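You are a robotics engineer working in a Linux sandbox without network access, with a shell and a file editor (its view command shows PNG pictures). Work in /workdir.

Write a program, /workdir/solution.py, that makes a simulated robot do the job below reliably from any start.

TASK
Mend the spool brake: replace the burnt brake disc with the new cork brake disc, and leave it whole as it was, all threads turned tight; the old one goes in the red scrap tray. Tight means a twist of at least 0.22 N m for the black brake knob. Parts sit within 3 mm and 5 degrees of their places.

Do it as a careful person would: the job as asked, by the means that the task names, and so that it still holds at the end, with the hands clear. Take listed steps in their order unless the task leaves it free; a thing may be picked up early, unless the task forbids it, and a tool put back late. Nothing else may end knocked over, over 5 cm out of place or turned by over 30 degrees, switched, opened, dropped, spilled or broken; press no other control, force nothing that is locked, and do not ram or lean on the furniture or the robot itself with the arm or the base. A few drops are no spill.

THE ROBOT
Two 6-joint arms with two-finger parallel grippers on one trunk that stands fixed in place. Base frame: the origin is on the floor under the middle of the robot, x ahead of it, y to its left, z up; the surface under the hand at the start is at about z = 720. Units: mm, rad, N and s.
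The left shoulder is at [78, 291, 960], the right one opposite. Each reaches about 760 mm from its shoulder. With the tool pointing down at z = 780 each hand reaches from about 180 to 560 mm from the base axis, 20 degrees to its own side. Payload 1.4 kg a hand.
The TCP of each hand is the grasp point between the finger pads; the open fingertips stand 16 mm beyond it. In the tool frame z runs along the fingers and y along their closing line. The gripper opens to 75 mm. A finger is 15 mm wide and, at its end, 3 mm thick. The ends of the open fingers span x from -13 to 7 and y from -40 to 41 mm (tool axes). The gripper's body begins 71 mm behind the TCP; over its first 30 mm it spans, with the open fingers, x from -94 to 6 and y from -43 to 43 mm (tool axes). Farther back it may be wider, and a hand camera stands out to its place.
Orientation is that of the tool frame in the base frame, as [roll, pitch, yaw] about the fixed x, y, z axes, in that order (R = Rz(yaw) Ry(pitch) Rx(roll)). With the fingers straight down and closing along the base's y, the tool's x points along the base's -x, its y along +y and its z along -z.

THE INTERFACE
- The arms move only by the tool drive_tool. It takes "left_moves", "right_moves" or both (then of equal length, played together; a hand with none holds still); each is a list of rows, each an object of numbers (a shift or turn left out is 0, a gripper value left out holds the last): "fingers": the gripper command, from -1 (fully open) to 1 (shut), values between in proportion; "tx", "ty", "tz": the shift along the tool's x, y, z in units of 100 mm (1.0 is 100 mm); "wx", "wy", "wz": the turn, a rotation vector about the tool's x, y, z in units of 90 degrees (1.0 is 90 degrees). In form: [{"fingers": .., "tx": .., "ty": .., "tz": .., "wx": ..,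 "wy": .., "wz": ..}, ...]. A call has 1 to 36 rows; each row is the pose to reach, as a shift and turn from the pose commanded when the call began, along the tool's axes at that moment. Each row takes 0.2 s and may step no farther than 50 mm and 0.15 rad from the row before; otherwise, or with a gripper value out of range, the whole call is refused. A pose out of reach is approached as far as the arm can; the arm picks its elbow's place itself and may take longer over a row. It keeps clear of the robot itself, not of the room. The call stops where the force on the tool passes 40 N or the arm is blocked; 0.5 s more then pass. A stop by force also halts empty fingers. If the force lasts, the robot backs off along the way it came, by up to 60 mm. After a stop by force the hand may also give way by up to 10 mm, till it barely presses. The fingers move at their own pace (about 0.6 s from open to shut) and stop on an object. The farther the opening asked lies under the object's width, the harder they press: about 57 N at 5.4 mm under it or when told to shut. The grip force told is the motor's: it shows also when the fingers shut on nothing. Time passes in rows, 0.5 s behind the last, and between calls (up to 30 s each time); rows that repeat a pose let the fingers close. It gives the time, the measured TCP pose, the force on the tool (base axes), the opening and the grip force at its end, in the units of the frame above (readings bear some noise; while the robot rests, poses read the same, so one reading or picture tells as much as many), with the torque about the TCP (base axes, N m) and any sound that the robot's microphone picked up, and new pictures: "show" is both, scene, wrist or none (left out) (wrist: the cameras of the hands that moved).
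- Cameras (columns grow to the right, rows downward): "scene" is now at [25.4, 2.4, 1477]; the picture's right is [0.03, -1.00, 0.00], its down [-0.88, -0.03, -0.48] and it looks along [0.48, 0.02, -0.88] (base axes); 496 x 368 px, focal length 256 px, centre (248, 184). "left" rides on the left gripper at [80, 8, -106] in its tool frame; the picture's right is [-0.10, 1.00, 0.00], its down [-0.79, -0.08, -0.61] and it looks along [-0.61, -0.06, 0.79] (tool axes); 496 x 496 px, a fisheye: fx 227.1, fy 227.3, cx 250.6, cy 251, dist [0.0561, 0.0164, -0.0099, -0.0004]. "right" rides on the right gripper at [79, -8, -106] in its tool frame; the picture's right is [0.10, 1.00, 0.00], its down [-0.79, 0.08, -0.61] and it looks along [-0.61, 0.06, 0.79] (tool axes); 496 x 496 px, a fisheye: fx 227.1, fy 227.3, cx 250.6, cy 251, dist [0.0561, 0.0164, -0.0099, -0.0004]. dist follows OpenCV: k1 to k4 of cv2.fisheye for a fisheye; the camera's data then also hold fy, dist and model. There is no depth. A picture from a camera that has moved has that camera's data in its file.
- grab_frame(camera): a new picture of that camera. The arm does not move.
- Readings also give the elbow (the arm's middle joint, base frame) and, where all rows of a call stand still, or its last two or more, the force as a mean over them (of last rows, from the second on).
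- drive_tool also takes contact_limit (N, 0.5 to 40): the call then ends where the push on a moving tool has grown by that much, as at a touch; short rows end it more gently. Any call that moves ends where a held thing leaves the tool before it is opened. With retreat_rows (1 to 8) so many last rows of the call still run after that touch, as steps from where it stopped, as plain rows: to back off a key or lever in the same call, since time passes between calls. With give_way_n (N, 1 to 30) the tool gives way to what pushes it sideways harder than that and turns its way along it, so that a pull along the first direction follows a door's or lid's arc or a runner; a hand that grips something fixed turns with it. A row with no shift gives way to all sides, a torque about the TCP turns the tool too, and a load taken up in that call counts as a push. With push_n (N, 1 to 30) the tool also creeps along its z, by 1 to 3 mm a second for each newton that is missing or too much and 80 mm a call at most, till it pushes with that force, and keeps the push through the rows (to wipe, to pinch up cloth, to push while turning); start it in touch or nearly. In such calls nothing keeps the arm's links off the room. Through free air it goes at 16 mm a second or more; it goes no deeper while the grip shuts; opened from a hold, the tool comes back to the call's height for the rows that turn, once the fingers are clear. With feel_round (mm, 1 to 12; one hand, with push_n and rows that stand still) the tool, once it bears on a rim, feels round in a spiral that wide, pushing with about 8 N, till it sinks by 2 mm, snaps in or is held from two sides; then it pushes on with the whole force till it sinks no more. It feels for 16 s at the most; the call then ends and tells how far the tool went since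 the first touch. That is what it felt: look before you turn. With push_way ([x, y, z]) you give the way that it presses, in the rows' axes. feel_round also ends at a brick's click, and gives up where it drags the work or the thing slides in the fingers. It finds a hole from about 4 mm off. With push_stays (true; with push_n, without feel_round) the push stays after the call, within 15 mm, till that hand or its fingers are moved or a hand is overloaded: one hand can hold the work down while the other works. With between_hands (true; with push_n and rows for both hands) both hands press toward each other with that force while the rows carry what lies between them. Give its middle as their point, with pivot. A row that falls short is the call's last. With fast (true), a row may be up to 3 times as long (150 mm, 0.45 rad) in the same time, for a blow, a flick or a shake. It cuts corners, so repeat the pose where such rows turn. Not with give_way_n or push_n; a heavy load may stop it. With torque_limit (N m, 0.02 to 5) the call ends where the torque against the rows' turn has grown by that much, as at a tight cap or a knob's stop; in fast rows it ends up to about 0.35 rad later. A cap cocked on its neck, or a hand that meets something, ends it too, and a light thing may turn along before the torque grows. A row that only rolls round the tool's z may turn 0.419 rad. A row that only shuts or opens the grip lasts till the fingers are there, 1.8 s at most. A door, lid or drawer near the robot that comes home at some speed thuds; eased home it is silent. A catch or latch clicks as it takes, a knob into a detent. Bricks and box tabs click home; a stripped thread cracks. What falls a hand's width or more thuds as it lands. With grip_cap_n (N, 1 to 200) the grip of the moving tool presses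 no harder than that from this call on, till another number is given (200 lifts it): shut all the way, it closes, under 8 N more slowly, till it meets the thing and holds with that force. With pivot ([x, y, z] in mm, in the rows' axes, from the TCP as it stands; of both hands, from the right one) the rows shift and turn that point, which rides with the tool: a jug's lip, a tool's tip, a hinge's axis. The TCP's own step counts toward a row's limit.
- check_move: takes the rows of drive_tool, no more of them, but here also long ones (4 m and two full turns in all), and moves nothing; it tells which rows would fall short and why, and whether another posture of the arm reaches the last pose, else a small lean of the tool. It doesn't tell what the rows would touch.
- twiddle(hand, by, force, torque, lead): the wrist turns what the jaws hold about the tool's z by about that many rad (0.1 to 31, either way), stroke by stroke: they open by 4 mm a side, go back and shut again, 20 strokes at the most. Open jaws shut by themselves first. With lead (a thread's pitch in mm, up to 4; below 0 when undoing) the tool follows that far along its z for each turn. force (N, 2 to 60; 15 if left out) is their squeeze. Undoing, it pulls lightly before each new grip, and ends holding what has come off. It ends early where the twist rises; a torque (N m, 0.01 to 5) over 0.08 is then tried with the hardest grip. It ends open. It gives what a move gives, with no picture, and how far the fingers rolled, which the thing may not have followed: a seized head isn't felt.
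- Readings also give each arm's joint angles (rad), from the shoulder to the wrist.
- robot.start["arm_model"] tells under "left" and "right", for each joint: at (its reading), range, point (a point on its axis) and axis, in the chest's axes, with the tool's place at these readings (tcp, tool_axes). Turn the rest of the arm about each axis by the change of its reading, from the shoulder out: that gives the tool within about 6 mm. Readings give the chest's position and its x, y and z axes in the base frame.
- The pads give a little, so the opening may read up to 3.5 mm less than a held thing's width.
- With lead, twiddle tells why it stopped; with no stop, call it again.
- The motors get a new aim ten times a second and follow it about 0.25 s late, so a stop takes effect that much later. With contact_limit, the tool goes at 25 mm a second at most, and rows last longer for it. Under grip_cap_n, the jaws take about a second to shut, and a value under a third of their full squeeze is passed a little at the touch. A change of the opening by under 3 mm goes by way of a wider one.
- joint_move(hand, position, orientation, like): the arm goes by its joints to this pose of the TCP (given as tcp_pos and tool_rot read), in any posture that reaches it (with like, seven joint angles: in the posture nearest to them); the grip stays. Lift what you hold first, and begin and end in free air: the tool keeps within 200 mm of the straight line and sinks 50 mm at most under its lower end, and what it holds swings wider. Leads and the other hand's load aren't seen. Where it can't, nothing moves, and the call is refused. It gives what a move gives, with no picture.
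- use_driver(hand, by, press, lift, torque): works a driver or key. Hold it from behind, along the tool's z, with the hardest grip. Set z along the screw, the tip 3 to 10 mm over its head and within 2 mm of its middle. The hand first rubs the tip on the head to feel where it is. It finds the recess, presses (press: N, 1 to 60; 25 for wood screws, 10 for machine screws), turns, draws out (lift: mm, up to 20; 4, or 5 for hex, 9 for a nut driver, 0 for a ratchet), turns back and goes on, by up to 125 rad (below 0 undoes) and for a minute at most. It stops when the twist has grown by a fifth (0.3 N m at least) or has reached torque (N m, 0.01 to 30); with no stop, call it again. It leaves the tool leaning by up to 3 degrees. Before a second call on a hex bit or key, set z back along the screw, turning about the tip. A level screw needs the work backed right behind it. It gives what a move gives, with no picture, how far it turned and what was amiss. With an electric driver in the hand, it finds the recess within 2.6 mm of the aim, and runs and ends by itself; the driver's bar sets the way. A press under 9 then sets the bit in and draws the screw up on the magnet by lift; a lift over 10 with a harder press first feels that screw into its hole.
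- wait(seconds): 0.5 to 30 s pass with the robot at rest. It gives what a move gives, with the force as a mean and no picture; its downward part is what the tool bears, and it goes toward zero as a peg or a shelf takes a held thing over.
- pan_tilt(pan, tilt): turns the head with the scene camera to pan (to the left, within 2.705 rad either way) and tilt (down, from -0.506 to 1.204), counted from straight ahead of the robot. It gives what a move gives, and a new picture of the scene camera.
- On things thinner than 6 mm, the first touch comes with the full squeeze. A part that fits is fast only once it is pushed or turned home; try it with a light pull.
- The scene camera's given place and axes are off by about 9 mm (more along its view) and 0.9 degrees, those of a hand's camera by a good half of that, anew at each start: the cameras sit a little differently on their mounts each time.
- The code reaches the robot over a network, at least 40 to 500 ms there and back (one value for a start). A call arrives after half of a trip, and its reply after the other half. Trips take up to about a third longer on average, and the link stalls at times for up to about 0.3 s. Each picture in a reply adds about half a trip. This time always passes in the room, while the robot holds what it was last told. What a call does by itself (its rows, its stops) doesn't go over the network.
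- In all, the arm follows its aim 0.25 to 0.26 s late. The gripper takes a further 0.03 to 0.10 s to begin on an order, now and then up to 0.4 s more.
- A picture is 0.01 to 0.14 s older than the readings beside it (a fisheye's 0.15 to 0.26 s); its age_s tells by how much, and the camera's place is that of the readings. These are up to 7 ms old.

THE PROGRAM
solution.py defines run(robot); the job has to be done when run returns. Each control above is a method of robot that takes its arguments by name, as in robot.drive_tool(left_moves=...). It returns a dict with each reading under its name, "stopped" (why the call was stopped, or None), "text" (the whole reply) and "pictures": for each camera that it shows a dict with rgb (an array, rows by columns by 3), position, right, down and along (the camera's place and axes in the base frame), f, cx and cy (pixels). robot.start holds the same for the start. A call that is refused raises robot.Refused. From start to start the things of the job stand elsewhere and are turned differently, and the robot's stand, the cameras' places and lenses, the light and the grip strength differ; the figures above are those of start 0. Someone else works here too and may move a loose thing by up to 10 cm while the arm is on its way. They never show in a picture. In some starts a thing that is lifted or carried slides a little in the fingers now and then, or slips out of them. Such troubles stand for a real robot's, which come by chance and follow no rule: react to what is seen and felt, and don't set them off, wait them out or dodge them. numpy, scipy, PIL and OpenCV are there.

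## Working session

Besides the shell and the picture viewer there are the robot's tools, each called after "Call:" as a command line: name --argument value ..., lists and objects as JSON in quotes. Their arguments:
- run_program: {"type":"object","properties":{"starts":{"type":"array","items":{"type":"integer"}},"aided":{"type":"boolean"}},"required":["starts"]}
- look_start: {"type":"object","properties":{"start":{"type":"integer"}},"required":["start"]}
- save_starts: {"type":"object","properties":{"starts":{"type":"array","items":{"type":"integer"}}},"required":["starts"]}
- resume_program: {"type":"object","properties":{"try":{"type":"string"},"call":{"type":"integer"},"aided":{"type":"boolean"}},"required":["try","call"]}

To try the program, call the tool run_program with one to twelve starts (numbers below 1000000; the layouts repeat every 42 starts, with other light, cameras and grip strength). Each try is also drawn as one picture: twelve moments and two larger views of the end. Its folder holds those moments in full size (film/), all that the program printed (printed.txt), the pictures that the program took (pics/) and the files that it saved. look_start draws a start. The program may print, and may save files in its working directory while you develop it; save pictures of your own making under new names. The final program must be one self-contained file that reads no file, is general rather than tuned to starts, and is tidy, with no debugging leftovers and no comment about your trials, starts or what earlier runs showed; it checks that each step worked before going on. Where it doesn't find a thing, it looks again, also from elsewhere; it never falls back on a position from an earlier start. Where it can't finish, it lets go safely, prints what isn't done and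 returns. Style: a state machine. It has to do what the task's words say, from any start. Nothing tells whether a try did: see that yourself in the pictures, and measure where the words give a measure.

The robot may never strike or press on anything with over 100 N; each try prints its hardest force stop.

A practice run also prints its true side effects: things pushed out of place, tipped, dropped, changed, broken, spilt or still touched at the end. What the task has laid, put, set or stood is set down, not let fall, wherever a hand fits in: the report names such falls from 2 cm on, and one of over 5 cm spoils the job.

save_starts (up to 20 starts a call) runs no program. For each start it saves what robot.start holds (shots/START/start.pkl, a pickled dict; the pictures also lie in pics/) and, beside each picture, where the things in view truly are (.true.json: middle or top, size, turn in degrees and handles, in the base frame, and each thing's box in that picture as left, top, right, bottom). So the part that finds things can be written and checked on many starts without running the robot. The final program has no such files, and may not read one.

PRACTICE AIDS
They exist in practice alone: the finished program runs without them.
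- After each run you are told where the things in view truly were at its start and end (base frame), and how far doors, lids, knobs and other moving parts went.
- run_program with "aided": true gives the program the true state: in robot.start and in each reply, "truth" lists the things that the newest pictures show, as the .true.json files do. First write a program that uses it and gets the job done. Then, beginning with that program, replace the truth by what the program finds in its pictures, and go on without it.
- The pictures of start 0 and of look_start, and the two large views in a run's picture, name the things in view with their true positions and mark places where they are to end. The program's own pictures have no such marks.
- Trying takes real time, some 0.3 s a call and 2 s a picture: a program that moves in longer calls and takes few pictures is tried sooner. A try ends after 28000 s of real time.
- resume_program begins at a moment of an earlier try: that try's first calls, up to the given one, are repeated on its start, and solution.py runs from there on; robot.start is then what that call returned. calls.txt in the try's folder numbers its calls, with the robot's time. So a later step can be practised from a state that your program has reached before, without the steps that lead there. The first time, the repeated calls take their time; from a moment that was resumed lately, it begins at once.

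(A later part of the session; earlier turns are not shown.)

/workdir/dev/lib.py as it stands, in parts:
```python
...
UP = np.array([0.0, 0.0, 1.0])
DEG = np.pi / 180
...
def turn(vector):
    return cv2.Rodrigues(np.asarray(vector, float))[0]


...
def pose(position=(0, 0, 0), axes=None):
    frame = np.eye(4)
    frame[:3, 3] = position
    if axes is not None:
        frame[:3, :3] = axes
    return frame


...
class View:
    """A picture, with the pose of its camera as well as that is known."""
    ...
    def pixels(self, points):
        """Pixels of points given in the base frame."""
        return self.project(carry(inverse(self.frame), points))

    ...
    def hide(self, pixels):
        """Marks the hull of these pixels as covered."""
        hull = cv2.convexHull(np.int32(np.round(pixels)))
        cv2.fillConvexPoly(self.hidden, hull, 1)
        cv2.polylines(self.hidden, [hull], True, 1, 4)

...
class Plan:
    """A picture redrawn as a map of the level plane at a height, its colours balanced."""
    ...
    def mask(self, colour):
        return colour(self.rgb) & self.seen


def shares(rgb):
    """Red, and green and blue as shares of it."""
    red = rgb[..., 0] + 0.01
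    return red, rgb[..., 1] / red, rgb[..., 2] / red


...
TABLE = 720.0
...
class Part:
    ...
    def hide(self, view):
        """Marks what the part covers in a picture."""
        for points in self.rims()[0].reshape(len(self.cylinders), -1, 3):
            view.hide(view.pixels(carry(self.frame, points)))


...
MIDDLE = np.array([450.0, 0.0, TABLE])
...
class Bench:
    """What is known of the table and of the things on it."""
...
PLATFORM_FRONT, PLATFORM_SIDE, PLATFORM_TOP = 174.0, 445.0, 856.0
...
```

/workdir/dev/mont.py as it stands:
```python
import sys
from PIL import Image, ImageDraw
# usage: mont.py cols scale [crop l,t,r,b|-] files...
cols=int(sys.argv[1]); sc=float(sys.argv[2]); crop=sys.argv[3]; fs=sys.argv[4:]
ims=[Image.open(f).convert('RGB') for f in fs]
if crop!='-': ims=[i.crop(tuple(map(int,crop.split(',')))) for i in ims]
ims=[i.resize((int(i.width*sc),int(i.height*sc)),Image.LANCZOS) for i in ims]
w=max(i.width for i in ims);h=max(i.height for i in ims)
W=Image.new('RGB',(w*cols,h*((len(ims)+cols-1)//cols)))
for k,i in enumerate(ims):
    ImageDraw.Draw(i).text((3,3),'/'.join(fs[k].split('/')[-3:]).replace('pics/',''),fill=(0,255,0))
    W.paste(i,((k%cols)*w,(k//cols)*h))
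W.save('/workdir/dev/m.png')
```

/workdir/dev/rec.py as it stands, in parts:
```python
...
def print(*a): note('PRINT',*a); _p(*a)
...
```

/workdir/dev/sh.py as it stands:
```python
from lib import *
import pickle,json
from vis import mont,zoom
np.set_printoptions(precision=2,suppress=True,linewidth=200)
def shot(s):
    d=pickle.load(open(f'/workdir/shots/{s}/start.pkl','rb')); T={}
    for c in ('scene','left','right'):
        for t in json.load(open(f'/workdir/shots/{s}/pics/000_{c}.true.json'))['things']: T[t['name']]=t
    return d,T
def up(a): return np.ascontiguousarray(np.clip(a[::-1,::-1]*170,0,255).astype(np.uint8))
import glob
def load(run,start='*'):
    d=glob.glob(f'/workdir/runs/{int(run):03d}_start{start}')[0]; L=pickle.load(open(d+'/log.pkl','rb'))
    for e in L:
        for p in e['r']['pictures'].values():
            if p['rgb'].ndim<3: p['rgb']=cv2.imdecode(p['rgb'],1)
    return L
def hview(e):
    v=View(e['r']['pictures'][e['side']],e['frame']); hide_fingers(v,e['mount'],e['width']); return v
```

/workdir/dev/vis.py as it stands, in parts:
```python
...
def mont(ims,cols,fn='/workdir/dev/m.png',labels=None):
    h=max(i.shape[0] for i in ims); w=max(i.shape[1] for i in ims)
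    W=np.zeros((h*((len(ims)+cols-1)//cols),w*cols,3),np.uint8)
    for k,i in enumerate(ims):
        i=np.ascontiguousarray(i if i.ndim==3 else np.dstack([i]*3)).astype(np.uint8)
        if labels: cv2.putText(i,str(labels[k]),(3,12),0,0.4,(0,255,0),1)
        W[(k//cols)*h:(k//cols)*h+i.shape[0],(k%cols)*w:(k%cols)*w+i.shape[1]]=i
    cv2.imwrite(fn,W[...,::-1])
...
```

Call:
run_program --starts '[2142,2145,2149,2151,2153,2157,2161,2165,2169,2173,2177,2183]'

```text
start 2142: the program ran to its end; ended at 681 s after 232 calls; force stops 0; side effects: none; picture: runs/056_start2142/film.png
truly, at the start (base frame, mm): orange spindle stand middle [416.0, -6.0, 761.0], turned -130.0 degrees; new cork brake disc middle [339.0, 273.0, 745.0], turned -89.0 degrees; grey spool hub middle [416.0, -6.0, 762.0], turned -130.0 degrees; red spring bush middle [416.0, -6.0, 786.0], turned -130.0 degrees; black brake knob middle [416.0, -6.0, 804.0], turned -130.0 degrees; brake scrap top [429.0, -202.0, 724.0], turned -93.0 degrees; red scrap tray middle [429.0, -202.0, 735.0], turned -93.0 degrees; peg board middle [365.0, 231.0, 735.0], turned -89.0 degrees; blue work t-shirt middle [382.0, -442.0, 768.0]; spool brake leaflet middle [680.0, -71.0, 853.0], turned -100.0 degrees; grey laundry tray middle [360.0, -450.0, 750.0], turned 180.0 degrees; folded blue t-shirt middle [377.0, 518.0, 749.0], turned -89.0 degrees
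truly, at the end (base frame, mm): orange spindle stand middle [416.0, -6.0, 761.0], turned -130.0 degrees; grey spool hub middle [415.0, -5.0, 762.0], turned -130.0 degrees; red spring bush middle [415.0, -6.0, 786.0], turned -131.0 degrees; black brake knob middle [416.0, -6.0, 804.0], turned -73.0 degrees; burnt brake disc middle [426.0, -196.0, 727.0], turned -156.0 degrees; brake scrap top [427.0, -193.0, 724.0], turned -93.0 degrees; blue work t-shirt middle [382.0, -442.0, 768.0]; folded blue t-shirt middle [377.0, 518.0, 749.0], turned -89.0 degrees; folded blue t-shirt middle [382.0, 522.0, 729.0], turned -91.0 degrees; grey laundry tray middle [360.0, -450.0, 750.0], turned 180.0 degrees; peg board middle [365.0, 231.0, 735.0], turned -89.0 degrees; red scrap tray middle [427.0, -193.0, 735.0], turned -93.0 degrees

start 2145: the program ran to its end; ended at 696 s after 236 calls; force stops 0; side effects: none; picture: runs/056_start2145/film.png
truly, at the start (base frame, mm): orange spindle stand middle [480.0, -98.0, 761.0], turned -52.0 degrees; new cork brake disc middle [452.0, 181.0, 745.0], turned -93.0 degrees; grey spool hub middle [480.0, -98.0, 762.0], turned -52.0 degrees; black brake knob middle [480.0, -98.0, 804.0], turned -52.0 degrees; brake scrap top [467.0, -321.0, 724.0], turned -79.0 degrees; red scrap tray middle [467.0, -321.0, 735.0], turned -79.0 degrees; peg board middle [475.0, 137.0, 735.0], turned -93.0 degrees; blue work t-shirt middle [532.0, -542.0, 768.0]; grey laundry tray middle [510.0, -550.0, 750.0], turned 180.0 degrees
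truly, at the end (base frame, mm): orange spindle stand middle [480.0, -98.0, 761.0], turned -52.0 degrees; new cork brake disc middle [480.0, -98.0, 741.0], turned -176.0 degrees; grey spool hub middle [480.0, -98.0, 762.0], turned -52.0 degrees; red spring bush middle [479.0, -99.0, 786.0], turned -52.0 degrees; black brake knob middle [480.0, -98.0, 804.0], turned 15.0 degrees; burnt brake disc middle [466.0, -320.0, 727.0], turned -82.0 degrees; brake scrap top [467.0, -313.0, 724.0], turned -79.0 degrees; blue work t-shirt middle [532.0, -542.0, 768.0]; grey laundry tray middle [510.0, -550.0, 750.0], turned 180.0 degrees; folded blue t-shirt middle [527.0, 417.0, 749.0], turned -89.0 degrees; red scrap tray middle [467.0, -313.0, 735.0], turned -79.0 degrees; folded blue t-shirt middle [532.0, 422.0, 729.0], turned -91.0 degrees

start 2149: the program ran to its end; ended at 722 s after 227 calls; force stops 0; side effects: none; picture: runs/056_start2149/film.png
truly, at the start (base frame, mm): orange spindle stand middle [349.0, -138.0, 761.0], turned -49.0 degrees; new cork brake disc middle [300.0, 122.0, 745.0], turned -88.0 degrees; grey spool hub middle [349.0, -138.0, 762.0], turned -49.0 degrees; red spring bush middle [349.0, -138.0, 786.0], turned -49.0 degrees; black brake knob middle [349.0, -138.0, 804.0], turned -49.0 degrees; brake scrap top [291.0, -396.0, 724.0], turned -92.0 degrees; peg board middle [326.0, 80.0, 735.0], turned -88.0 degrees; red scrap tray middle [291.0, -396.0, 735.0], turned -92.0 degrees; blue work t-shirt middle [333.0, -592.0, 768.0]; grey laundry tray middle [310.0, -600.0, 750.0], turned 180.0 degrees; spool brake leaflet middle [615.0, -123.0, 853.0], turned -82.0 degrees; folded blue t-shirt middle [326.0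, 368.0, 749.0], turned -89.0 degrees; folded blue t-shirt middle [332.0, 372.0, 729.0], turned -91.0 degrees
truly, at the end (base frame, mm): orange spindle stand middle [349.0, -138.0, 761.0], turned -49.0 degrees; new cork brake disc middle [349.0, -138.0, 741.0], turned -118.0 degrees; grey spool hub middle [349.0, -138.0, 762.0], turned -40.0 degrees; black brake knob middle [349.0, -138.0, 804.0], turned -1.0 degrees; burnt brake disc middle [294.0, -389.0, 727.0], turned -99.0 degrees; brake scrap top [296.0, -389.0, 724.0], turned -92.0 degrees; blue work t-shirt middle [333.0, -592.0, 768.0]; grey laundry tray middle [310.0, -600.0, 750.0], turned 180.0 degrees; folded blue t-shirt middle [326.0, 368.0, 749.0], turned -89.0 degrees; red scrap tray middle [296.0, -389.0, 735.0], turned -92.0 degrees; folded blue t-shirt middle [332.0, 372.0, 729.0], turned -91.0 degrees; red towel middle [599.0, -632.0, 735.0]

start 2151: the program ran to its end; ended at 42 s after 30 calls; force stops 0; side effects: none; picture: runs/056_start2151/film.png
truly, at the start (base frame, mm): orange spindle stand middle [246.0, -76.0, 761.0], turned -65.0 degrees; new cork brake disc middle [272.0, 203.0, 745.0], turned -101.0 degrees; grey spool hub middle [246.0, -76.0, 762.0], turned -65.0 degrees; red spring bush middle [246.0, -76.0, 786.0], turned -65.0 degrees; black brake knob middle [246.0, -76.0, 804.0], turned -65.0 degrees; brake scrap top [248.0, -291.0, 724.0], turned -87.0 degrees; peg board middle [288.0, 156.0, 735.0], turned -101.0 degrees; red scrap tray middle [248.0, -291.0, 735.0], turned -87.0 degrees; blue work t-shirt middle [332.0, -492.0, 768.0]; grey laundry tray middle [310.0, -500.0, 750.0], turned 180.0 degrees; spool brake leaflet middle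 [641.0, -12.0, 853.0], turned -92.0 degrees
truly, at the end (base frame, mm): orange spindle stand middle [246.0, -76.0, 761.0], turned -65.0 degrees; new cork brake disc middle [272.0, 203.0, 745.0], turned -101.0 degrees; grey spool hub middle [246.0, -76.0, 762.0], turned -65.0 degrees; red spring bush middle [246.0, -76.0, 786.0], turned -65.0 degrees; black brake knob middle [246.0, -76.0, 804.0], turned -65.0 degrees; brake scrap top [248.0, -291.0, 724.0], turned -87.0 degrees; blue work t-shirt middle [332.0, -492.0, 768.0]; folded blue t-shirt middle [327.0, 468.0, 749.0], turned -89.0 degrees; grey laundry tray middle [310.0, -500.0, 750.0], turned 180.0 degrees; folded blue t-shirt middle [332.0, 472.0, 729.0], turned -91.0 degrees; red scrap tray middle [248.0, -291.0, 735.0], turned -87.0 degrees; peg board middle [288.0, 156.0, 735.0], turned -101.0 degrees; red towel middle [599.0, -532.0, 735.0]
Gave up (the stand is not in sight). Not done: scrapping the burnt disc, fitting the cork disc, fitting the hub, fitting the bush, fitting the knob, tightening the knob

start 2153: the program ran to its end; ended at 704 s after 235 calls; force stops 0; side effects: none; picture: runs/056_start2153/film.png
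truly, at the start (base frame, mm): orange spindle stand middle [470.0, -10.0, 761.0], turned -113.0 degrees; new cork brake disc middle [380.0, 283.0, 745.0], turned -88.0 degrees; grey spool hub middle [470.0, -10.0, 762.0], turned -113.0 degrees; red spring bush middle [470.0, -10.0, 786.0], turned -113.0 degrees; black brake knob middle [470.0, -10.0, 804.0], turned -113.0 degrees; brake scrap top [440.0, -204.0, 724.0], turned -89.0 degrees; peg board middle [406.0, 241.0, 735.0], turned -88.0 degrees; red scrap tray middle [440.0, -204.0, 735.0], turned -89.0 degrees; blue work t-shirt middle [433.0, -442.0, 768.0]; grey laundry tray middle [410.0, -450.0, 750.0], turned 180.0 degrees; spool brake leaflet middle [719.0, -15.0, 853.0], turned -93.0 degrees
truly, at the end (base frame, mm): orange spindle stand middle [469.0, -13.0, 761.0], turned -113.0 degrees; new cork brake disc middle [469.0, -12.0, 741.0], turned -123.0 degrees; grey spool hub middle [469.0, -13.0, 762.0], turned -113.0 degrees; red spring bush middle [469.0, -13.0, 786.0], turned -111.0 degrees; black brake knob middle [469.0, -13.0, 804.0], turned -55.0 degrees; burnt brake disc middle [441.0, -205.0, 727.0], turned -134.0 degrees; brake scrap top [440.0, -204.0, 724.0], turned -89.0 degrees; blue work t-shirt middle [433.0, -442.0, 768.0]; folded blue t-shirt middle [426.0, 518.0, 749.0], turned -89.0 degrees; grey laundry tray middle [410.0, -450.0, 750.0], turned 180.0 degrees; folded blue t-shirt middle [432.0, 522.0, 729.0], turned -91.0 degrees; peg board middle [406.0, 241.0, 735.0], turned -88.0 degrees; red scrap tray middle [440.0, -204.0, 735.0], turned -89.0 degrees

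start 2157: the program ran to its end; ended at 690 s after 236 calls; force stops 0; side effects: none; picture: runs/056_start2157/film.png
truly, at the start (base frame, mm): orange spindle stand middle [452.0, 207.0, 761.0], turned -44.0 degrees; new cork brake disc middle [214.0, 393.0, 745.0], turned -42.0 degrees; grey spool hub middle [452.0, 207.0, 762.0], turned -44.0 degrees; red spring bush middle [452.0, 207.0, 786.0], turned -44.0 degrees; black brake knob middle [452.0, 207.0, 804.0], turned -44.0 degrees; brake scrap top [603.0, 75.0, 724.0], turned -62.0 degrees; peg board middle [262.0, 383.0, 735.0], turned -42.0 degrees; red scrap tray middle [603.0, 75.0, 735.0], turned -62.0 degrees; folded blue t-shirt middle [77.0, 597.0, 749.0], turned -44.0 degrees; folded blue t-shirt middle [78.0, 604.0, 729.0], turned -46.0 degrees; spool brake leaflet middle [687.0, 394.0, 853.0], turned -43.0 degrees
truly, at the end (base frame, mm): orange spindle stand middle [452.0, 207.0, 761.0], turned -44.0 degrees; grey spool hub middle [452.0, 207.0, 762.0], turned -45.0 degrees; red spring bush middle [452.0, 207.0, 786.0], turned -42.0 degrees; black brake knob middle [452.0, 207.0, 804.0], turned 27.0 degrees; burnt brake disc middle [601.0, 82.0, 727.0], turned -62.0 degrees; brake scrap top [607.0, 77.0, 724.0], turned -60.0 degrees; peg board middle [262.0, 383.0, 735.0], turned -42.0 degrees; folded blue t-shirt middle [77.0, 597.0, 749.0], turned -44.0 degrees; folded blue t-shirt middle [78.0, 604.0, 729.0], turned -46.0 degrees; yellow tray middle [343.0, 767.0, 735.0], turned -135.0 degrees

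start 2161: the program ran to its end; ended at 855 s after 249 calls; force stops 0; side effects: none; picture: runs/056_start2161/film.png
truly, at the start (base frame, mm): orange spindle stand middle [368.0, -62.0, 761.0], turned -77.0 degrees; new cork brake disc middle [287.0, 184.0, 745.0], turned -90.0 degrees; grey spool hub middle [368.0, -62.0, 762.0], turned -77.0 degrees; red spring bush middle [368.0, -62.0, 786.0], turned -77.0 degrees; black brake knob middle [368.0, -62.0, 804.0], turned -77.0 degrees; brake scrap top [357.0, -262.0, 724.0], turned -117.0 degrees; red scrap tray middle [357.0, -262.0, 735.0], turned -117.0 degrees; peg board middle [312.0, 141.0, 735.0], turned -90.0 degrees; spool brake leaflet middle [620.0, -217.0, 853.0], turned -98.0 degrees; blue work t-shirt middle [332.0, -542.0, 768.0]; grey laundry tray middle [310.0, -550.0, 750.0], turned 180.0 degrees
truly, at the end (base frame, mm): orange spindle stand middle [368.0, -63.0, 761.0], turned -77.0 degrees; grey spool hub middle [368.0, -63.0, 762.0], turned -71.0 degrees; red spring bush middle [369.0, -63.0, 786.0], turned -82.0 degrees; black brake knob middle [368.0, -63.0, 804.0], turned -35.0 degrees; burnt brake disc middle [354.0, -262.0, 727.0], turned -104.0 degrees; brake scrap top [357.0, -262.0, 724.0], turned -117.0 degrees; blue work t-shirt middle [332.0, -542.0, 768.0]; folded blue t-shirt middle [327.0, 418.0, 749.0], turned -89.0 degrees; grey laundry tray middle [310.0, -550.0, 750.0], turned 180.0 degrees; folded blue t-shirt middle [332.0, 422.0, 729.0], turned -91.0 degrees; red scrap tray middle [357.0, -262.0, 735.0], turned -117.0 degrees; red towel middle [598.0, -582.0, 735.0]; peg board middle [312.0, 141.0, 735.0], turned -90.0 degrees

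start 2165: the program ran to its end; ended at 689 s after 226 calls; force stops 0; side effects: none; picture: runs/056_start2165/film.png
truly, at the start (base frame, mm): orange spindle stand middle [355.0, -154.0, 761.0], turned -81.0 degrees; new cork brake disc middle [311.0, 141.0, 745.0], turned -89.0 degrees; grey spool hub middle [355.0, -154.0, 762.0], turned -81.0 degrees; red spring bush middle [355.0, -154.0, 786.0], turned -81.0 degrees; black brake knob middle [355.0, -154.0, 804.0], turned -81.0 degrees; brake scrap top [308.0, -337.0, 724.0], turned -97.0 degrees; peg board middle [337.0, 98.0, 735.0], turned -89.0 degrees; red scrap tray middle [308.0, -337.0, 735.0], turned -97.0 degrees; blue work t-shirt middle [332.0, -592.0, 768.0]; grey laundry tray middle [310.0, -600.0, 750.0], turned 180.0 degrees; spool brake leaflet middle [641.0, -112.0, 853.0], turned -81.0 degrees; folded blue t-shirt middle [327.0, 368.0, 749.0], turned -89.0 degrees; folded blue t-shirt middle [332.0, 372.0, 729.0], turned -91.0 degrees
truly, at the end (base frame, mm): orange spindle stand middle [353.0, -154.0, 761.0], turned -80.0 degrees; new cork brake disc middle [353.0, -154.0, 741.0], turned -123.0 degrees; grey spool hub middle [353.0, -154.0, 762.0], turned -80.0 degrees; red spring bush middle [353.0, -154.0, 786.0], turned -80.0 degrees; black brake knob middle [353.0, -154.0, 804.0], turned -33.0 degrees; burnt brake disc middle [309.0, -338.0, 727.0], turned -116.0 degrees; brake scrap top [307.0, -340.0, 724.0], turned -97.0 degrees; blue work t-shirt middle [332.0, -592.0, 768.0]; grey laundry tray middle [310.0, -600.0, 750.0], turned 180.0 degrees; folded blue t-shirt middle [327.0, 368.0, 749.0], turned -89.0 degrees; folded blue t-shirt middle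 [332.0, 372.0, 729.0], turned -91.0 degrees; red scrap tray middle [307.0, -340.0, 735.0], turned -97.0 degrees; red towel middle [598.0, -632.0, 735.0]

start 2169: the program ran to its end; ended at 856 s after 244 calls; force stops 0; side effects: none; picture: runs/056_start2169/film.png
truly, at the start (base frame, mm): orange spindle stand middle [465.0, 0.0, 761.0], turned -72.0 degrees; new cork brake disc middle [456.0, 253.0, 745.0], turned -86.0 degrees; grey spool hub middle [465.0, 0.0, 762.0], turned -72.0 degrees; black brake knob middle [465.0, 0.0, 804.0], turned -72.0 degrees; brake scrap top [488.0, -206.0, 724.0], turned -106.0 degrees; peg board middle [484.0, 212.0, 735.0], turned -86.0 degrees; red scrap tray middle [488.0, -206.0, 735.0], turned -106.0 degrees; blue work t-shirt middle [532.0, -442.0, 768.0]; grey laundry tray middle [510.0, -450.0, 750.0], turned 180.0 degrees
truly, at the end (base frame, mm): orange spindle stand middle [464.0, 0.0, 761.0], turned -73.0 degrees; grey spool hub middle [464.0, 0.0, 762.0], turned -73.0 degrees; red spring bush middle [464.0, 0.0, 786.0], turned -73.0 degrees; black brake knob middle [464.0, 0.0, 804.0], turned -18.0 degrees; burnt brake disc middle [486.0, -205.0, 727.0], turned -97.0 degrees; brake scrap top [487.0, -202.0, 724.0], turned -106.0 degrees; blue work t-shirt middle [532.0, -442.0, 768.0]; folded blue t-shirt middle [527.0, 517.0, 749.0], turned -89.0 degrees; grey laundry tray middle [510.0, -450.0, 750.0], turned 180.0 degrees; folded blue t-shirt middle [532.0, 522.0, 729.0], turned -91.0 degrees; peg board middle [484.0, 212.0, 735.0], turned -86.0 degrees

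start 2173: the program ran to its end; ended at 755 s after 238 calls; force stops 0; side effects: none; picture: runs/056_start2173/film.png
truly, at the start (base frame, mm): orange spindle stand middle [380.0, -114.0, 761.0], turned -134.0 degrees; new cork brake disc middle [309.0, 153.0, 745.0], turned -95.0 degrees; grey spool hub middle [380.0, -114.0, 762.0], turned -134.0 degrees; red spring bush middle [380.0, -114.0, 786.0], turned -134.0 degrees; black brake knob middle [380.0, -114.0, 804.0], turned -134.0 degrees; brake scrap top [363.0, -328.0, 724.0], turned -102.0 degrees; peg board middle [330.0, 108.0, 735.0], turned -95.0 degrees; red scrap tray middle [363.0, -328.0, 735.0], turned -102.0 degrees; blue work t-shirt middle [382.0, -542.0, 768.0]; grey laundry tray middle [360.0, -550.0, 750.0], turned 180.0 degrees; spool brake leaflet middle [664.0, -44.0, 853.0], turned -104.0 degrees; folded blue t-shirt middle [377.0, 418.0, 749.0], turned -89.0 degrees
truly, at the end (base frame, mm): orange spindle stand middle [379.0, -114.0, 761.0], turned -133.0 degrees; new cork brake disc middle [379.0, -114.0, 741.0], turned -114.0 degrees; grey spool hub middle [378.0, -115.0, 762.0], turned -132.0 degrees; red spring bush middle [378.0, -115.0, 786.0], turned -132.0 degrees; black brake knob middle [379.0, -114.0, 804.0], turned -85.0 degrees; burnt brake disc middle [365.0, -330.0, 727.0], turned -171.0 degrees; brake scrap top [362.0, -330.0, 724.0], turned -102.0 degrees; blue work t-shirt middle [382.0, -542.0, 768.0]; grey laundry tray middle [360.0, -550.0, 750.0], turned 180.0 degrees; folded blue t-shirt middle [377.0, 418.0, 749.0], turned -89.0 degrees; folded blue t-shirt middle [382.0, 422.0, 729.0], turned -91.0 degrees; red scrap tray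 middle [362.0, -330.0, 735.0], turned -102.0 degrees

start 2177: the program ran to its end; ended at 718 s after 234 calls; force stops 0; side effects: none; picture: runs/056_start2177/film.png
truly, at the start (base frame, mm): orange spindle stand middle [408.0, 31.0, 761.0], turned -75.0 degrees; new cork brake disc middle [351.0, 270.0, 745.0], turned -89.0 degrees; grey spool hub middle [408.0, 31.0, 762.0], turned -75.0 degrees; red spring bush middle [408.0, 31.0, 786.0], turned -75.0 degrees; black brake knob middle [408.0, 31.0, 804.0], turned -75.0 degrees; brake scrap top [295.0, -154.0, 724.0], turned -77.0 degrees; peg board middle [377.0, 227.0, 735.0], turned -89.0 degrees; red scrap tray middle [295.0, -154.0, 735.0], turned -77.0 degrees; folded blue t-shirt middle [377.0, 518.0, 749.0], turned -89.0 degrees; folded blue t-shirt middle [382.0, 522.0, 729.0], turned -91.0 degrees; blue work t-shirt middle [382.0, -442.0, 768.0]
truly, at the end (base frame, mm): orange spindle stand middle [408.0, 31.0, 761.0], turned -76.0 degrees; grey spool hub middle [408.0, 32.0, 762.0], turned -76.0 degrees; red spring bush middle [408.0, 31.0, 786.0], turned -107.0 degrees; black brake knob middle [408.0, 31.0, 804.0], turned -15.0 degrees; burnt brake disc middle [296.0, -158.0, 727.0], turned -90.0 degrees; brake scrap top [297.0, -158.0, 724.0], turned -77.0 degrees; blue work t-shirt middle [382.0, -442.0, 768.0]; folded blue t-shirt middle [377.0, 518.0, 749.0], turned -89.0 degrees; grey laundry tray middle [360.0, -450.0, 750.0], turned 180.0 degrees; folded blue t-shirt middle [382.0, 522.0, 729.0], turned -91.0 degrees; peg board middle [377.0, 227.0, 735.0], turned -89.0 degrees; red scrap tray middle [297.0, -158.0, 735.0], turned -77.0 degrees

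start 2183: the program ran to its end; ended at 723 s after 228 calls; force stops 0; side effects: none; picture: runs/056_start2183/film.png
truly, at the start (base frame, mm): orange spindle stand middle [364.0, -94.0, 761.0], turned -49.0 degrees; new cork brake disc middle [281.0, 172.0, 745.0], turned -99.0 degrees; grey spool hub middle [364.0, -94.0, 762.0], turned -49.0 degrees; red spring bush middle [364.0, -94.0, 786.0], turned -49.0 degrees; black brake knob middle [364.0, -94.0, 804.0], turned -49.0 degrees; brake scrap top [406.0, -337.0, 724.0], turned -100.0 degrees; peg board middle [299.0, 126.0, 735.0], turned -99.0 degrees; red scrap tray middle [406.0, -337.0, 735.0], turned -100.0 degrees; spool brake leaflet middle [589.0, -19.0, 853.0], turned -87.0 degrees; blue work t-shirt middle [332.0, -542.0, 768.0]; grey laundry tray middle [310.0, -550.0, 750.0], turned 180.0 degrees; folded blue t-shirt middle [327.0, 418.0, 749.0], turned -89.0 degrees
truly, at the end (base frame, mm): orange spindle stand middle [364.0, -94.0, 761.0], turned -49.0 degrees; new cork brake disc middle [364.0, -94.0, 741.0], turned -132.0 degrees; grey spool hub middle [364.0, -94.0, 762.0], turned -48.0 degrees; red spring bush middle [364.0, -95.0, 786.0], turned -48.0 degrees; black brake knob middle [364.0, -94.0, 804.0], turned 29.0 degrees; burnt brake disc middle [411.0, -345.0, 727.0], turned -95.0 degrees; brake scrap top [405.0, -345.0, 724.0], turned -100.0 degrees; blue work t-shirt middle [332.0, -542.0, 768.0]; folded blue t-shirt middle [327.0, 418.0, 749.0], turned -89.0 degrees; grey laundry tray middle [310.0, -550.0, 750.0], turned 180.0 degrees; folded blue t-shirt middle [332.0, 422.0, 729.0], turned -91.0 degrees; red scrap tray middle [405.0, -345.0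, 735.0], turned -100.0 degrees; red towel middle [598.0, -582.0, 735.0]
```

```bash
cd /workdir; ls runs/056_start2151/pics | head -30 | tr '\n' ' '; cd dev; python3 mont.py 2 1.8 - $(ls ../runs/056_start2151/pics/*scene.png | sed -n 2,5p); cat $(ls ../runs/056_start2151/pics/*scene.json | sed -n 2p)
```

```text
000_left.json 000_left.png 000_right.json 000_right.png 000_scene.json 000_scene.png 004_scene.json 004_scene.png 007_scene.json 007_scene.png 010_scene.json 010_scene.png 013_scene.json 013_scene.png 016_scene.json 016_scene.png 019_scene.json 019_scene.png 022_scene.json 022_scene.png 025_scene.json 025_scene.png 028_scene.json 028_scene.png 031_scene.json 031_scene.png {"position": [24.5, -0.1, 1476.2], "right": [-0.0016, -1.0, 0.0], "down": [-0.8817, 0.0014, -0.4717], "along": [0.4717, -0.0007, -0.8817], "f": 207.5, "cx": 248.0, "cy": 184.0, "age_s": 0.099}
```

View /workdir/dev/m.png

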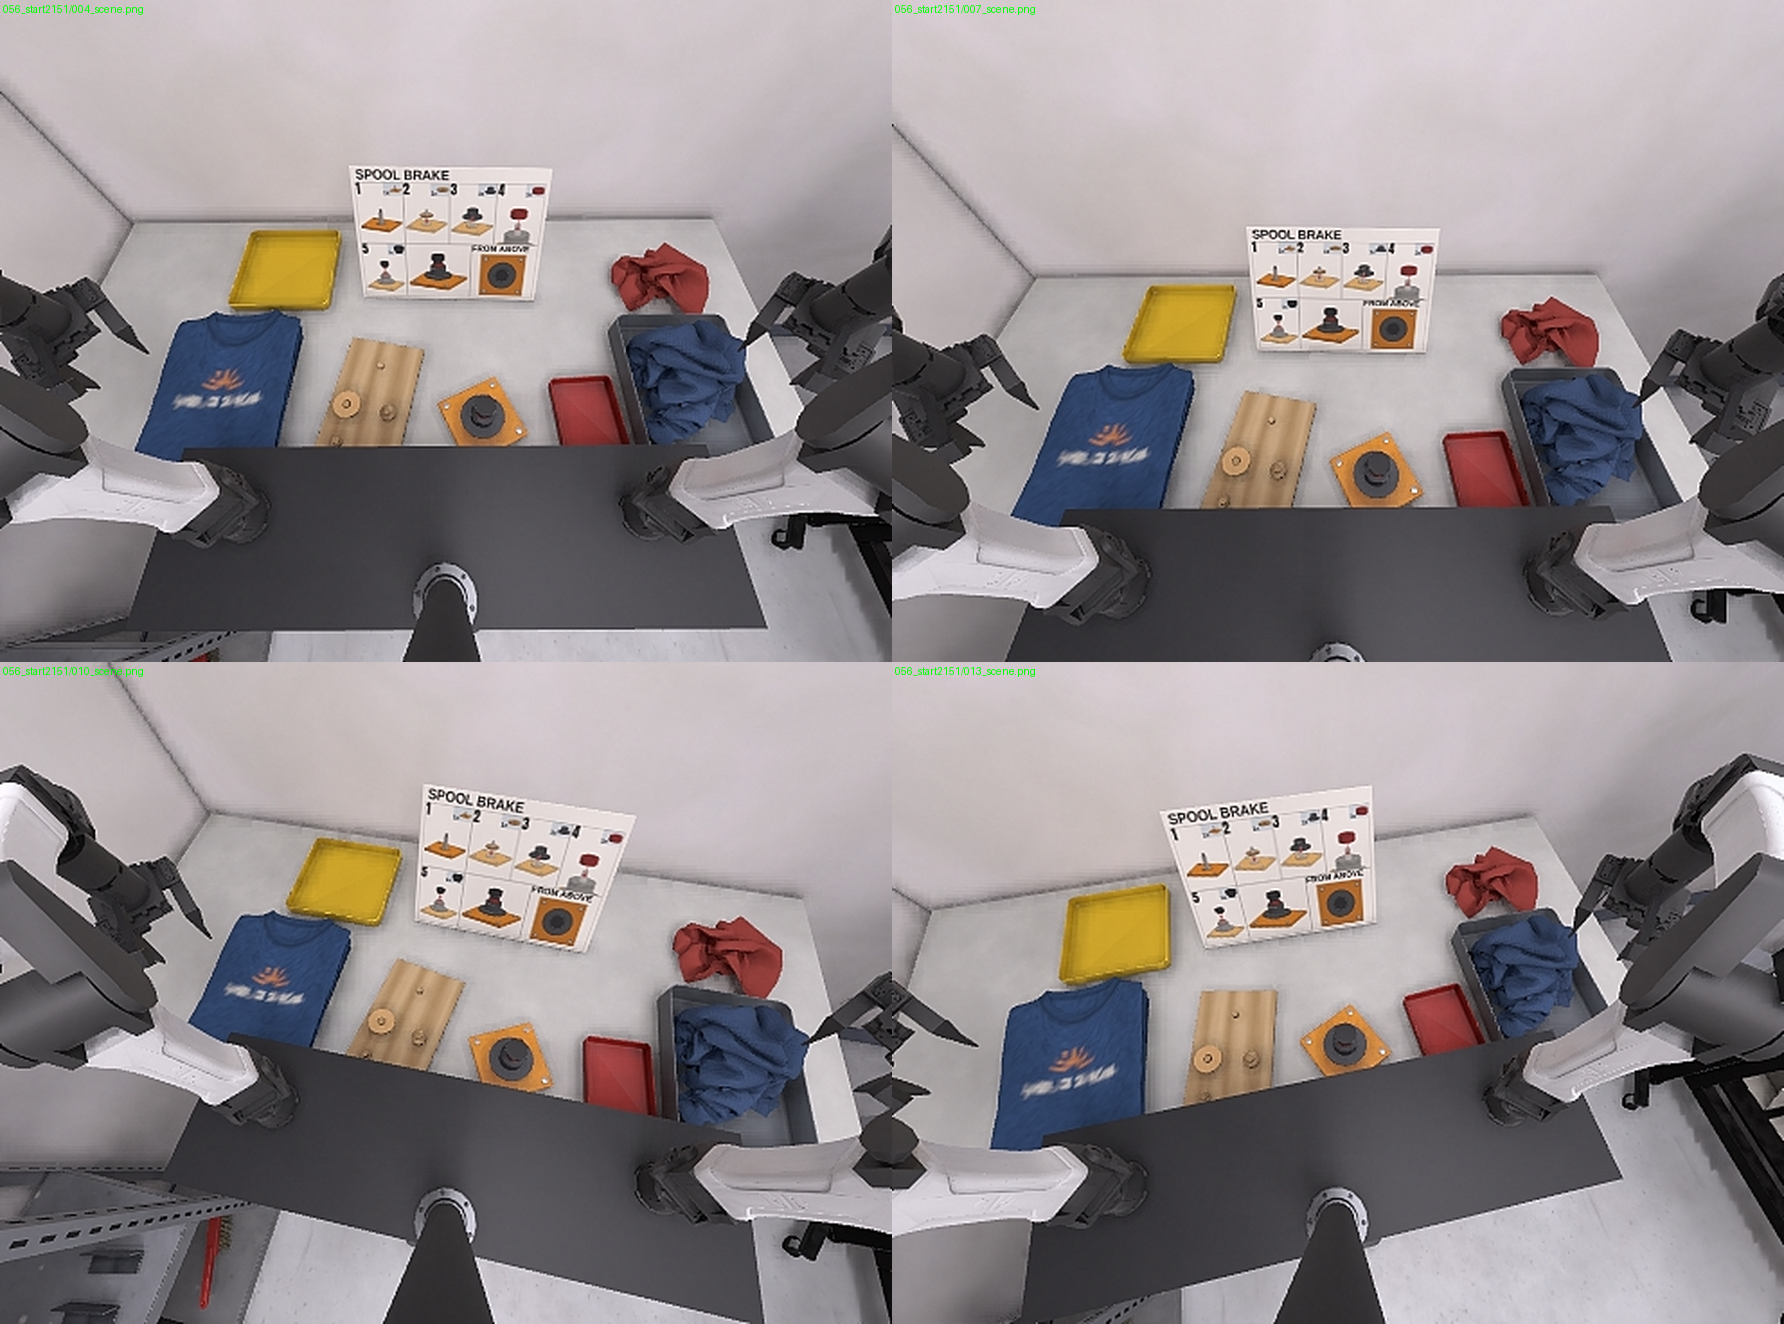

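```bash
cd /workdir/dev; ls ../shots | wc -l; cat > m4.py <<'EOF'
from sh import *
from PIL import Image
def pic(f):
    p=json.load(open(f[:-4]+'.json')); p['rgb']=np.array(Image.open(f).convert('RGB')); return p
def sview(p):
    v=View(p); v.hide(v.pixels(np.array([[x, y, PLATFORM_TOP] for x in (0, PLATFORM_FRONT) for y in (-PLATFORM_SIDE, PLATFORM_SIDE)]))); return v
def scores(self, view, middle=MIDDLE, half=450, level=15.0):
    cell, span = 4.0, np.linalg.norm(self.half) + 16
    plan = Plan(view, middle, half + span, TABLE + level, cell)
    coloured = np.float32(plan.mask(self.colour)); votes = coloured - plan.mask(is_pale)
    steps = cell * np.arange(-int(span / cell), int(span / cell) + 1)
    offsets = np.stack(np.meshgrid(steps, steps, [0], indexing="ij"), -1)[:, :, 0]
    clear = np.linalg.norm(offsets, axis=-1) >= self.hollow; best=0*votes
    for yaw in np.arange(0, 90 if self.half[0] == self.half[1] else 180, 5) * DEG:
        beyond = self.beyond(offsets, pose(axes=turn(yaw * UP)))
        inner, outer = (beyond < 0) & (beyond > -25) & clear, (beyond >= 0) & (beyond < 16)
        best=np.maximum(best,cv2.filter2D(votes, -1, np.float32(inner / inner.sum()), borderType=0)- cv2.filter2D(coloured, -1, np.float32(outer / outer.sum()), borderType=0))
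    best[np.abs(plan.points[..., :2] - middle[:2]).max(-1) > half] = 0
    return plan,best,coloured
if __name__=='__main__':
    B=Bench(); ims=[]
    for f in sorted(glob.glob('../runs/056_start2151/pics/*scene.png'))[1:5]:
        v=sview(pic(f)); print(v.white,[round(float(scores(s,v)[1].max()),2) for s in (B.stand,B.tray,B.board)])
    v=sview(pic('../runs/056_start2151/pics/004_scene.png'))
    P=Plan(v,np.array([260,-76,0]),130,735,1.0)
    ims=[up(P.rgb),up(P.rgb*P.seen[...,None]),up(P.rgb*P.mask(is_orange)[...,None])]
    r,g,b=shares(P.rgb); m=(r>0.5)&(b<0.6)&P.seen
    print([np.percentile(x[m],[5,25,50,75,95]) for x in (r,g,b)])
    mont([cv2.resize(i,None,fx=2,fy=2) for i in ims],3)
    for f in sorted(glob.glob('../runs/05[46]_start*/pics/004_scene.png')):
        v=sview(pic(f)); print(f[8:21],[round(float(scores(s,v)[1].max()),2) for s in (B.stand,B.tray,B.board)])
EOF
python3 m4.py
```

```text
42
[202. 193. 196.] [0.41, 0.55, 0.53]
[208. 199. 202.] [0.41, 0.54, 0.54]
[198. 190. 193.] [0.41, 0.51, 0.53]
[201. 194. 197.] [0.4, 0.53, 0.53]
[array([0.71, 0.95, 1.01, 1.05, 1.09]), array([0.67, 0.68, 0.7 , 0.73, 0.78]), array([0.28, 0.31, 0.35, 0.45, 0.55])]
054_start2016 [0.67, 0.89, 0.86]
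054_start2019 [0.63, 0.87, 0.84]
054_start2022 [0.68, 0.87, 0.86]
054_start2025 [0.43, 0.6, 0.6]
054_start2028 [0.7, 0.81, 0.57]
054_start2031 [0.69, 0.88, 0.55]
054_start2034 [0.74, 0.84, 0.79]
054_start2099 [0.8, 0.74, 0.7]
056_start2142 [0.73, 0.86, 0.87]
056_start2145 [0.7, 0.76, 0.84]
056_start2149 [0.67, 0.82, 0.63]
056_start2151 [0.41, 0.55, 0.53]
056_start2153 [0.64, 0.95, 0.81]
056_start2157 [0.72, 0.86, 0.61]
056_start2161 [0.71, 0.89, 0.9]
056_start2165 [0.74, 0.86, 0.76]
056_start2169 [0.63, 0.88, 0.86]
056_start2173 [0.78, 0.85, 0.7]
056_start2177 [0.75, 0.85, 0.89]
056_start2183 [0.7, 0.88, 0.57]
```

View /workdir/dev/m.png

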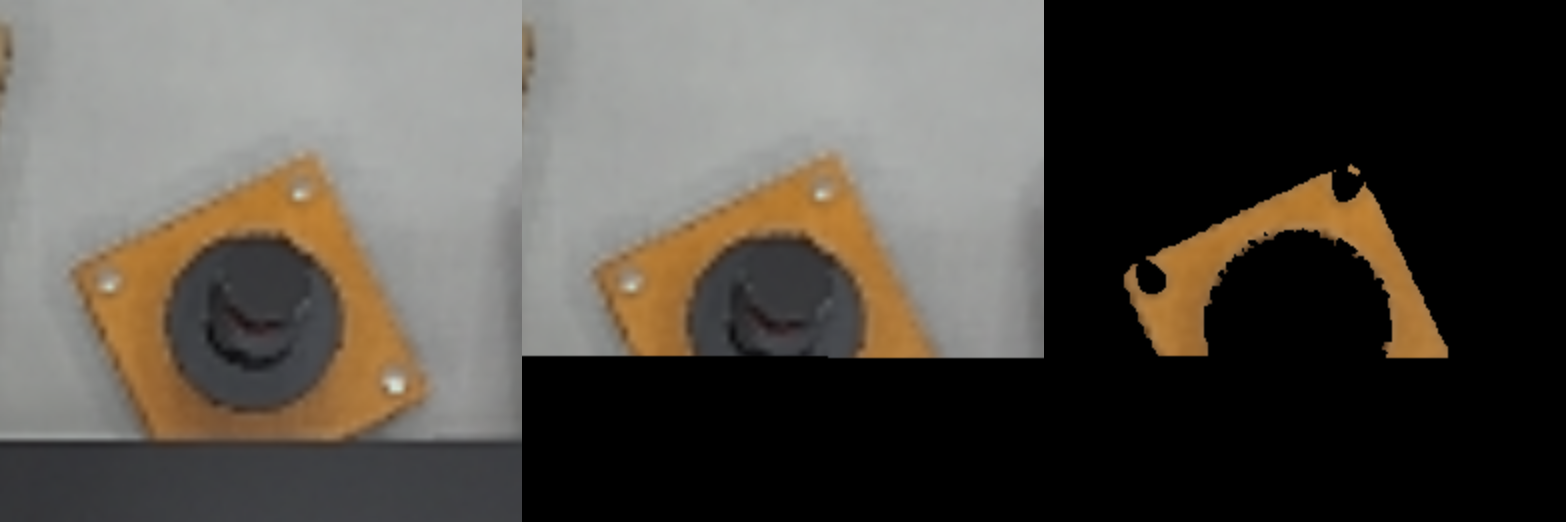

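```bash
cd /workdir/dev; cat > m5.py <<'EOF'
from m4 import *
import os
from multiprocessing import Pool
TN=('orange spindle stand','red scrap tray','peg board')
def grab(f):
    try: L=pickle.load(open(f,'rb'))
    except Exception: return None
    e=next((e for e in L if e['call']=='pan_tilt'),None)
    if e is None: return None
    p=dict(e['r']['pictures']['scene']); p['rgb']=cv2.imdecode(p['rgb'],1) if p['rgb'].ndim<3 else p['rgb']
    return int(f.split('start')[1].split('/')[0]),p
if __name__=='__main__':
    D=dict(r for r in map(grab,sorted(glob.glob('../runs/*/log.pkl'))) if r)
    for f in sorted(glob.glob('../runs/*/pics/004_scene.png')): D[int(f.split('start')[1].split('/')[0])]=pic(f)
    pickle.dump(D,open('surveys.pkl','wb')); print(len(D),len({s%42 for s in D}))
EOF
python3 m5.py; cat > m6.py <<'EOF'
from m5 import *
D=pickle.load(open('surveys.pkl','rb')); B=Bench()
def one(s):
    out=[]
    for sl in (B.stand,B.tray,B.board):
        P,b0,_=scores(sl,sview(D[s])); P,b,_=scores(sl,View(D[s]))
        p0,p=(P.points.reshape(-1,3)[x.argmax()] for x in (b0,b))
        far=np.linalg.norm(P.points-p,axis=-1)>2*sl.half.max()
        out.append([b0.max(),b.max(),b[far].max(),np.linalg.norm(p-p0)])
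    return out
S=sorted(D); R=np.array(Pool(2).map(one,S))
for k,n in enumerate(TN):
    print(n,'masked min',np.sort(R[:,k,0])[:6],'unmasked min',np.sort(R[:,k,1])[:6],[S[i]%42 for i in np.argsort(R[:,k,1])[:6]],'false max',np.sort(R[:,k,2])[-6:],'false median %.2f'%np.median(R[:,k,2]),'moved',np.sort(R[:,k,3])[-4:])
EOF
time python3 m6.py
```

```text
Traceback (most recent call last):
  File "/workdir/dev/m5.py", line 13, in <module>
    D=dict(r for r in map(grab,sorted(glob.glob('../runs/*/log.pkl'))) if r)
  File "/workdir/dev/m5.py", line 13, in <genexpr>
    D=dict(r for r in map(grab,sorted(glob.glob('../runs/*/log.pkl'))) if r)
                      ~~~^^^^^^^^^^^^^^^^^^^^^^^^^^^^^^^^^^^^^^^^^^^^^
  File "/workdir/dev/m5.py", line 8, in grab
    e=next((e for e in L if e['call']=='pan_tilt'),None)
  File "/workdir/dev/m5.py", line 8, in <genexpr>
    e=next((e for e in L if e['call']=='pan_tilt'),None)
                            ~^^^^^^^^
KeyError: 'call'
Traceback (most recent call last):
  File "/workdir/dev/m6.py", line 2, in <module>
    D=pickle.load(open('surveys.pkl','rb')); B=Bench()
                  ~~~~^^^^^^^^^^^^^^^^^^^^
FileNotFoundError: [Errno 2] No such file or directory: 'surveys.pkl'

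real	0m0.395s
user	0m0.542s
sys	0m0.046s
```

```bash
cd /workdir/dev; sed -i "s/e\['call'\]=='pan_tilt'/e.get('call')=='pan_tilt'/" m5.py; python3 m5.py && time python3 m6.py
```

```text
108 42
orange spindle stand masked min [0.41 0.43 0.51 0.53 0.54 0.6 ] unmasked min [0.51 0.54 0.57 0.59 0.6  0.6 ] [9, 9, 9, 9, 1, 3] false max [0.42 0.43 0.43 0.43 0.44 0.44] false median 0.24 moved [0.   0.   4.   5.66]
red scrap tray masked min [0.55 0.58 0.6  0.6  0.62 0.62] unmasked min [0.6  0.72 0.72 0.73 0.73 0.73] [17, 7, 9, 14, 14, 14] false max [0.46 0.47 0.47 0.47 0.48 0.5 ] false median 0.00 moved [ 8.94 11.31 12.65 14.42]
peg board masked min [0.51 0.52 0.53 0.54 0.54 0.55] unmasked min [0.55 0.58 0.59 0.62 0.62 0.63] [33, 15, 12, 14, 14, 9] false max [0.17 0.17 0.18 0.19 0.2  0.21] false median 0.10 moved [4.   4.   5.66 8.  ]
real	2m10.973s
user	4m3.375s
sys	0m0.715s
```

```bash
cd /workdir/dev; cat > m7.py <<'EOF'
from m5 import *
D=pickle.load(open('surveys.pkl','rb')); B=Bench()
def one(s):
    out=[]; v=View(D[s])
    for sl in (B.stand,B.tray):
        P,b,_=scores(sl,v); p=P.points.reshape(-1,3)[b.argmax()]
        f=b*(np.linalg.norm(P.points-p,axis=-1)>2*sl.half.max())
        out.append([b.max(),f.max(),*p,*P.points.reshape(-1,3)[f.argmax()]])
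    return out
S=sorted(D); R=np.array(Pool(2).map(one,S)); pickle.dump((S,R),open('m7.pkl','wb')); ims=[]; lab=[]
for k,sl in enumerate((B.stand,B.tray)):
    o=np.argsort(R[:,k,0]-R[:,k,1])[:6]; print([(S[i],R[i,k,:2]) for i in o])
    for j in (0,1):
      for i in o:
        P=Plan(View(D[S[i]]),R[i,k,2+3*j:5+3*j],130,735,2.0); ims.append(np.hstack([up(P.rgb),up(P.rgb*P.mask(sl.colour)[...,None])])); lab.append('%d %.2f'%(S[i],R[i,k,j]))
mont(ims,6,labels=lab)
EOF
time python3 m7.py
```

```text
[(59, array([0.67, 0.43])), (87, array([0.66, 0.4 ])), (2151, array([0.54, 0.28])), (128, array([0.72, 0.44])), (45, array([0.6 , 0.31])), (44, array([0.73, 0.43]))]
[(97, array([0.8 , 0.45])), (105, array([0.81, 0.44])), (77, array([0.79, 0.42])), (50, array([0.87, 0.46])), (42, array([0.89, 0.48])), (2169, array([0.88, 0.46]))]
real	0m41.419s
user	1m18.845s
sys	0m0.429s
```

View /workdir/dev/m.png

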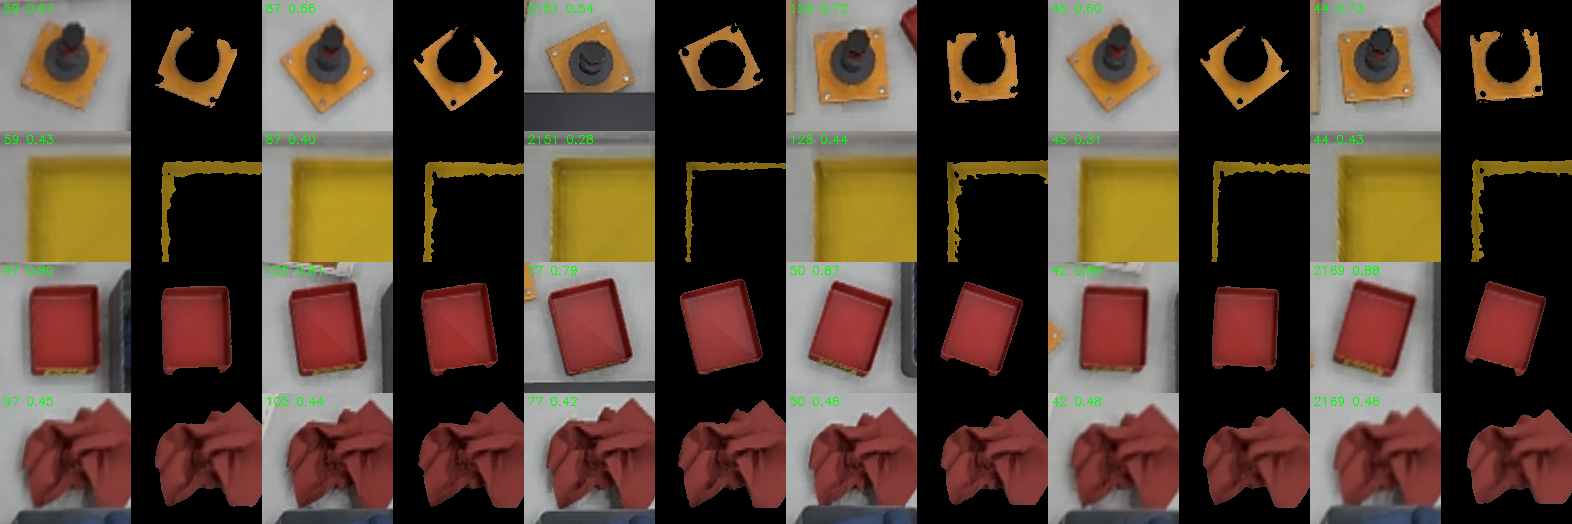

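```bash
cd /workdir/dev; sed -e 's/def scores(self, view, /def scores(self, view, mode, /' -e 's/votes = coloured - plan.mask(is_pale)/other=plan.seen\&~plan.mask(self.colour)\&~plan.mask(is_dark); votes = coloured - (other if mode==0 else plan.mask(is_pale)|ndimage.binary_erosion(other))/' -e '/^if __name__/,$d' m4.py > m8.py; cat >> m8.py <<'EOF'
from multiprocessing import Pool
D=pickle.load(open('surveys.pkl','rb')); B=Bench(); S0,R0=pickle.load(open('m7.pkl','rb'))
def one(s):
    out=[]; v=View(D[s])
    for k,sl in enumerate((B.stand,B.tray,B.board)):
      for mode in (0,1):
        P,b,_=scores(sl,v,mode); p=P.points.reshape(-1,3)[b.argmax()]
        out.append([b.max(),b[np.linalg.norm(P.points-p,axis=-1)>2*sl.half.max()].max(),np.linalg.norm(p-R0[S0.index(s),k,2:5]) if k<2 else 0])
    return out
S=sorted(D); R=np.array(Pool(2).map(one,S))
for k in range(6): print(k//2,k%2,'true min',np.sort(R[:,k,0])[:5],'false max',np.sort(R[:,k,1])[-5:],'margin %.2f'%(R[:,k,0]-R[:,k,1]).min(),'moved',np.sort(R[:,k,2])[-3:])
EOF
time python3 m8.py
```

```text
0 0 true min [0.26 0.29 0.33 0.33 0.34] false max [0.18 0.2  0.21 0.21 0.25] margin 0.26 moved [4.   5.66 5.66]
0 1 true min [0.39 0.44 0.48 0.48 0.5 ] false max [0.26 0.27 0.27 0.29 0.31] margin 0.37 moved [4.   4.   5.66]
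1 0 true min [0.59 0.68 0.69 0.7  0.7 ] false max [0.44 0.44 0.44 0.45 0.45] margin 0.33 moved [ 4.  4. 16.]
1 1 true min [0.6  0.72 0.72 0.73 0.73] false max [0.46 0.46 0.46 0.48 0.49] margin 0.36 moved [0. 0. 0.]
2 0 true min [0.53 0.54 0.57 0.59 0.59] false max [0.02 0.02 0.02 0.02 0.03] margin 0.53 moved [0. 0. 0.]
2 1 true min [0.55 0.58 0.59 0.62 0.62] false max [0.02 0.03 0.03 0.04 0.04] margin 0.55 moved [0. 0. 0.]
real	2m2.041s
user	3m52.362s
sys	0m0.719s
```

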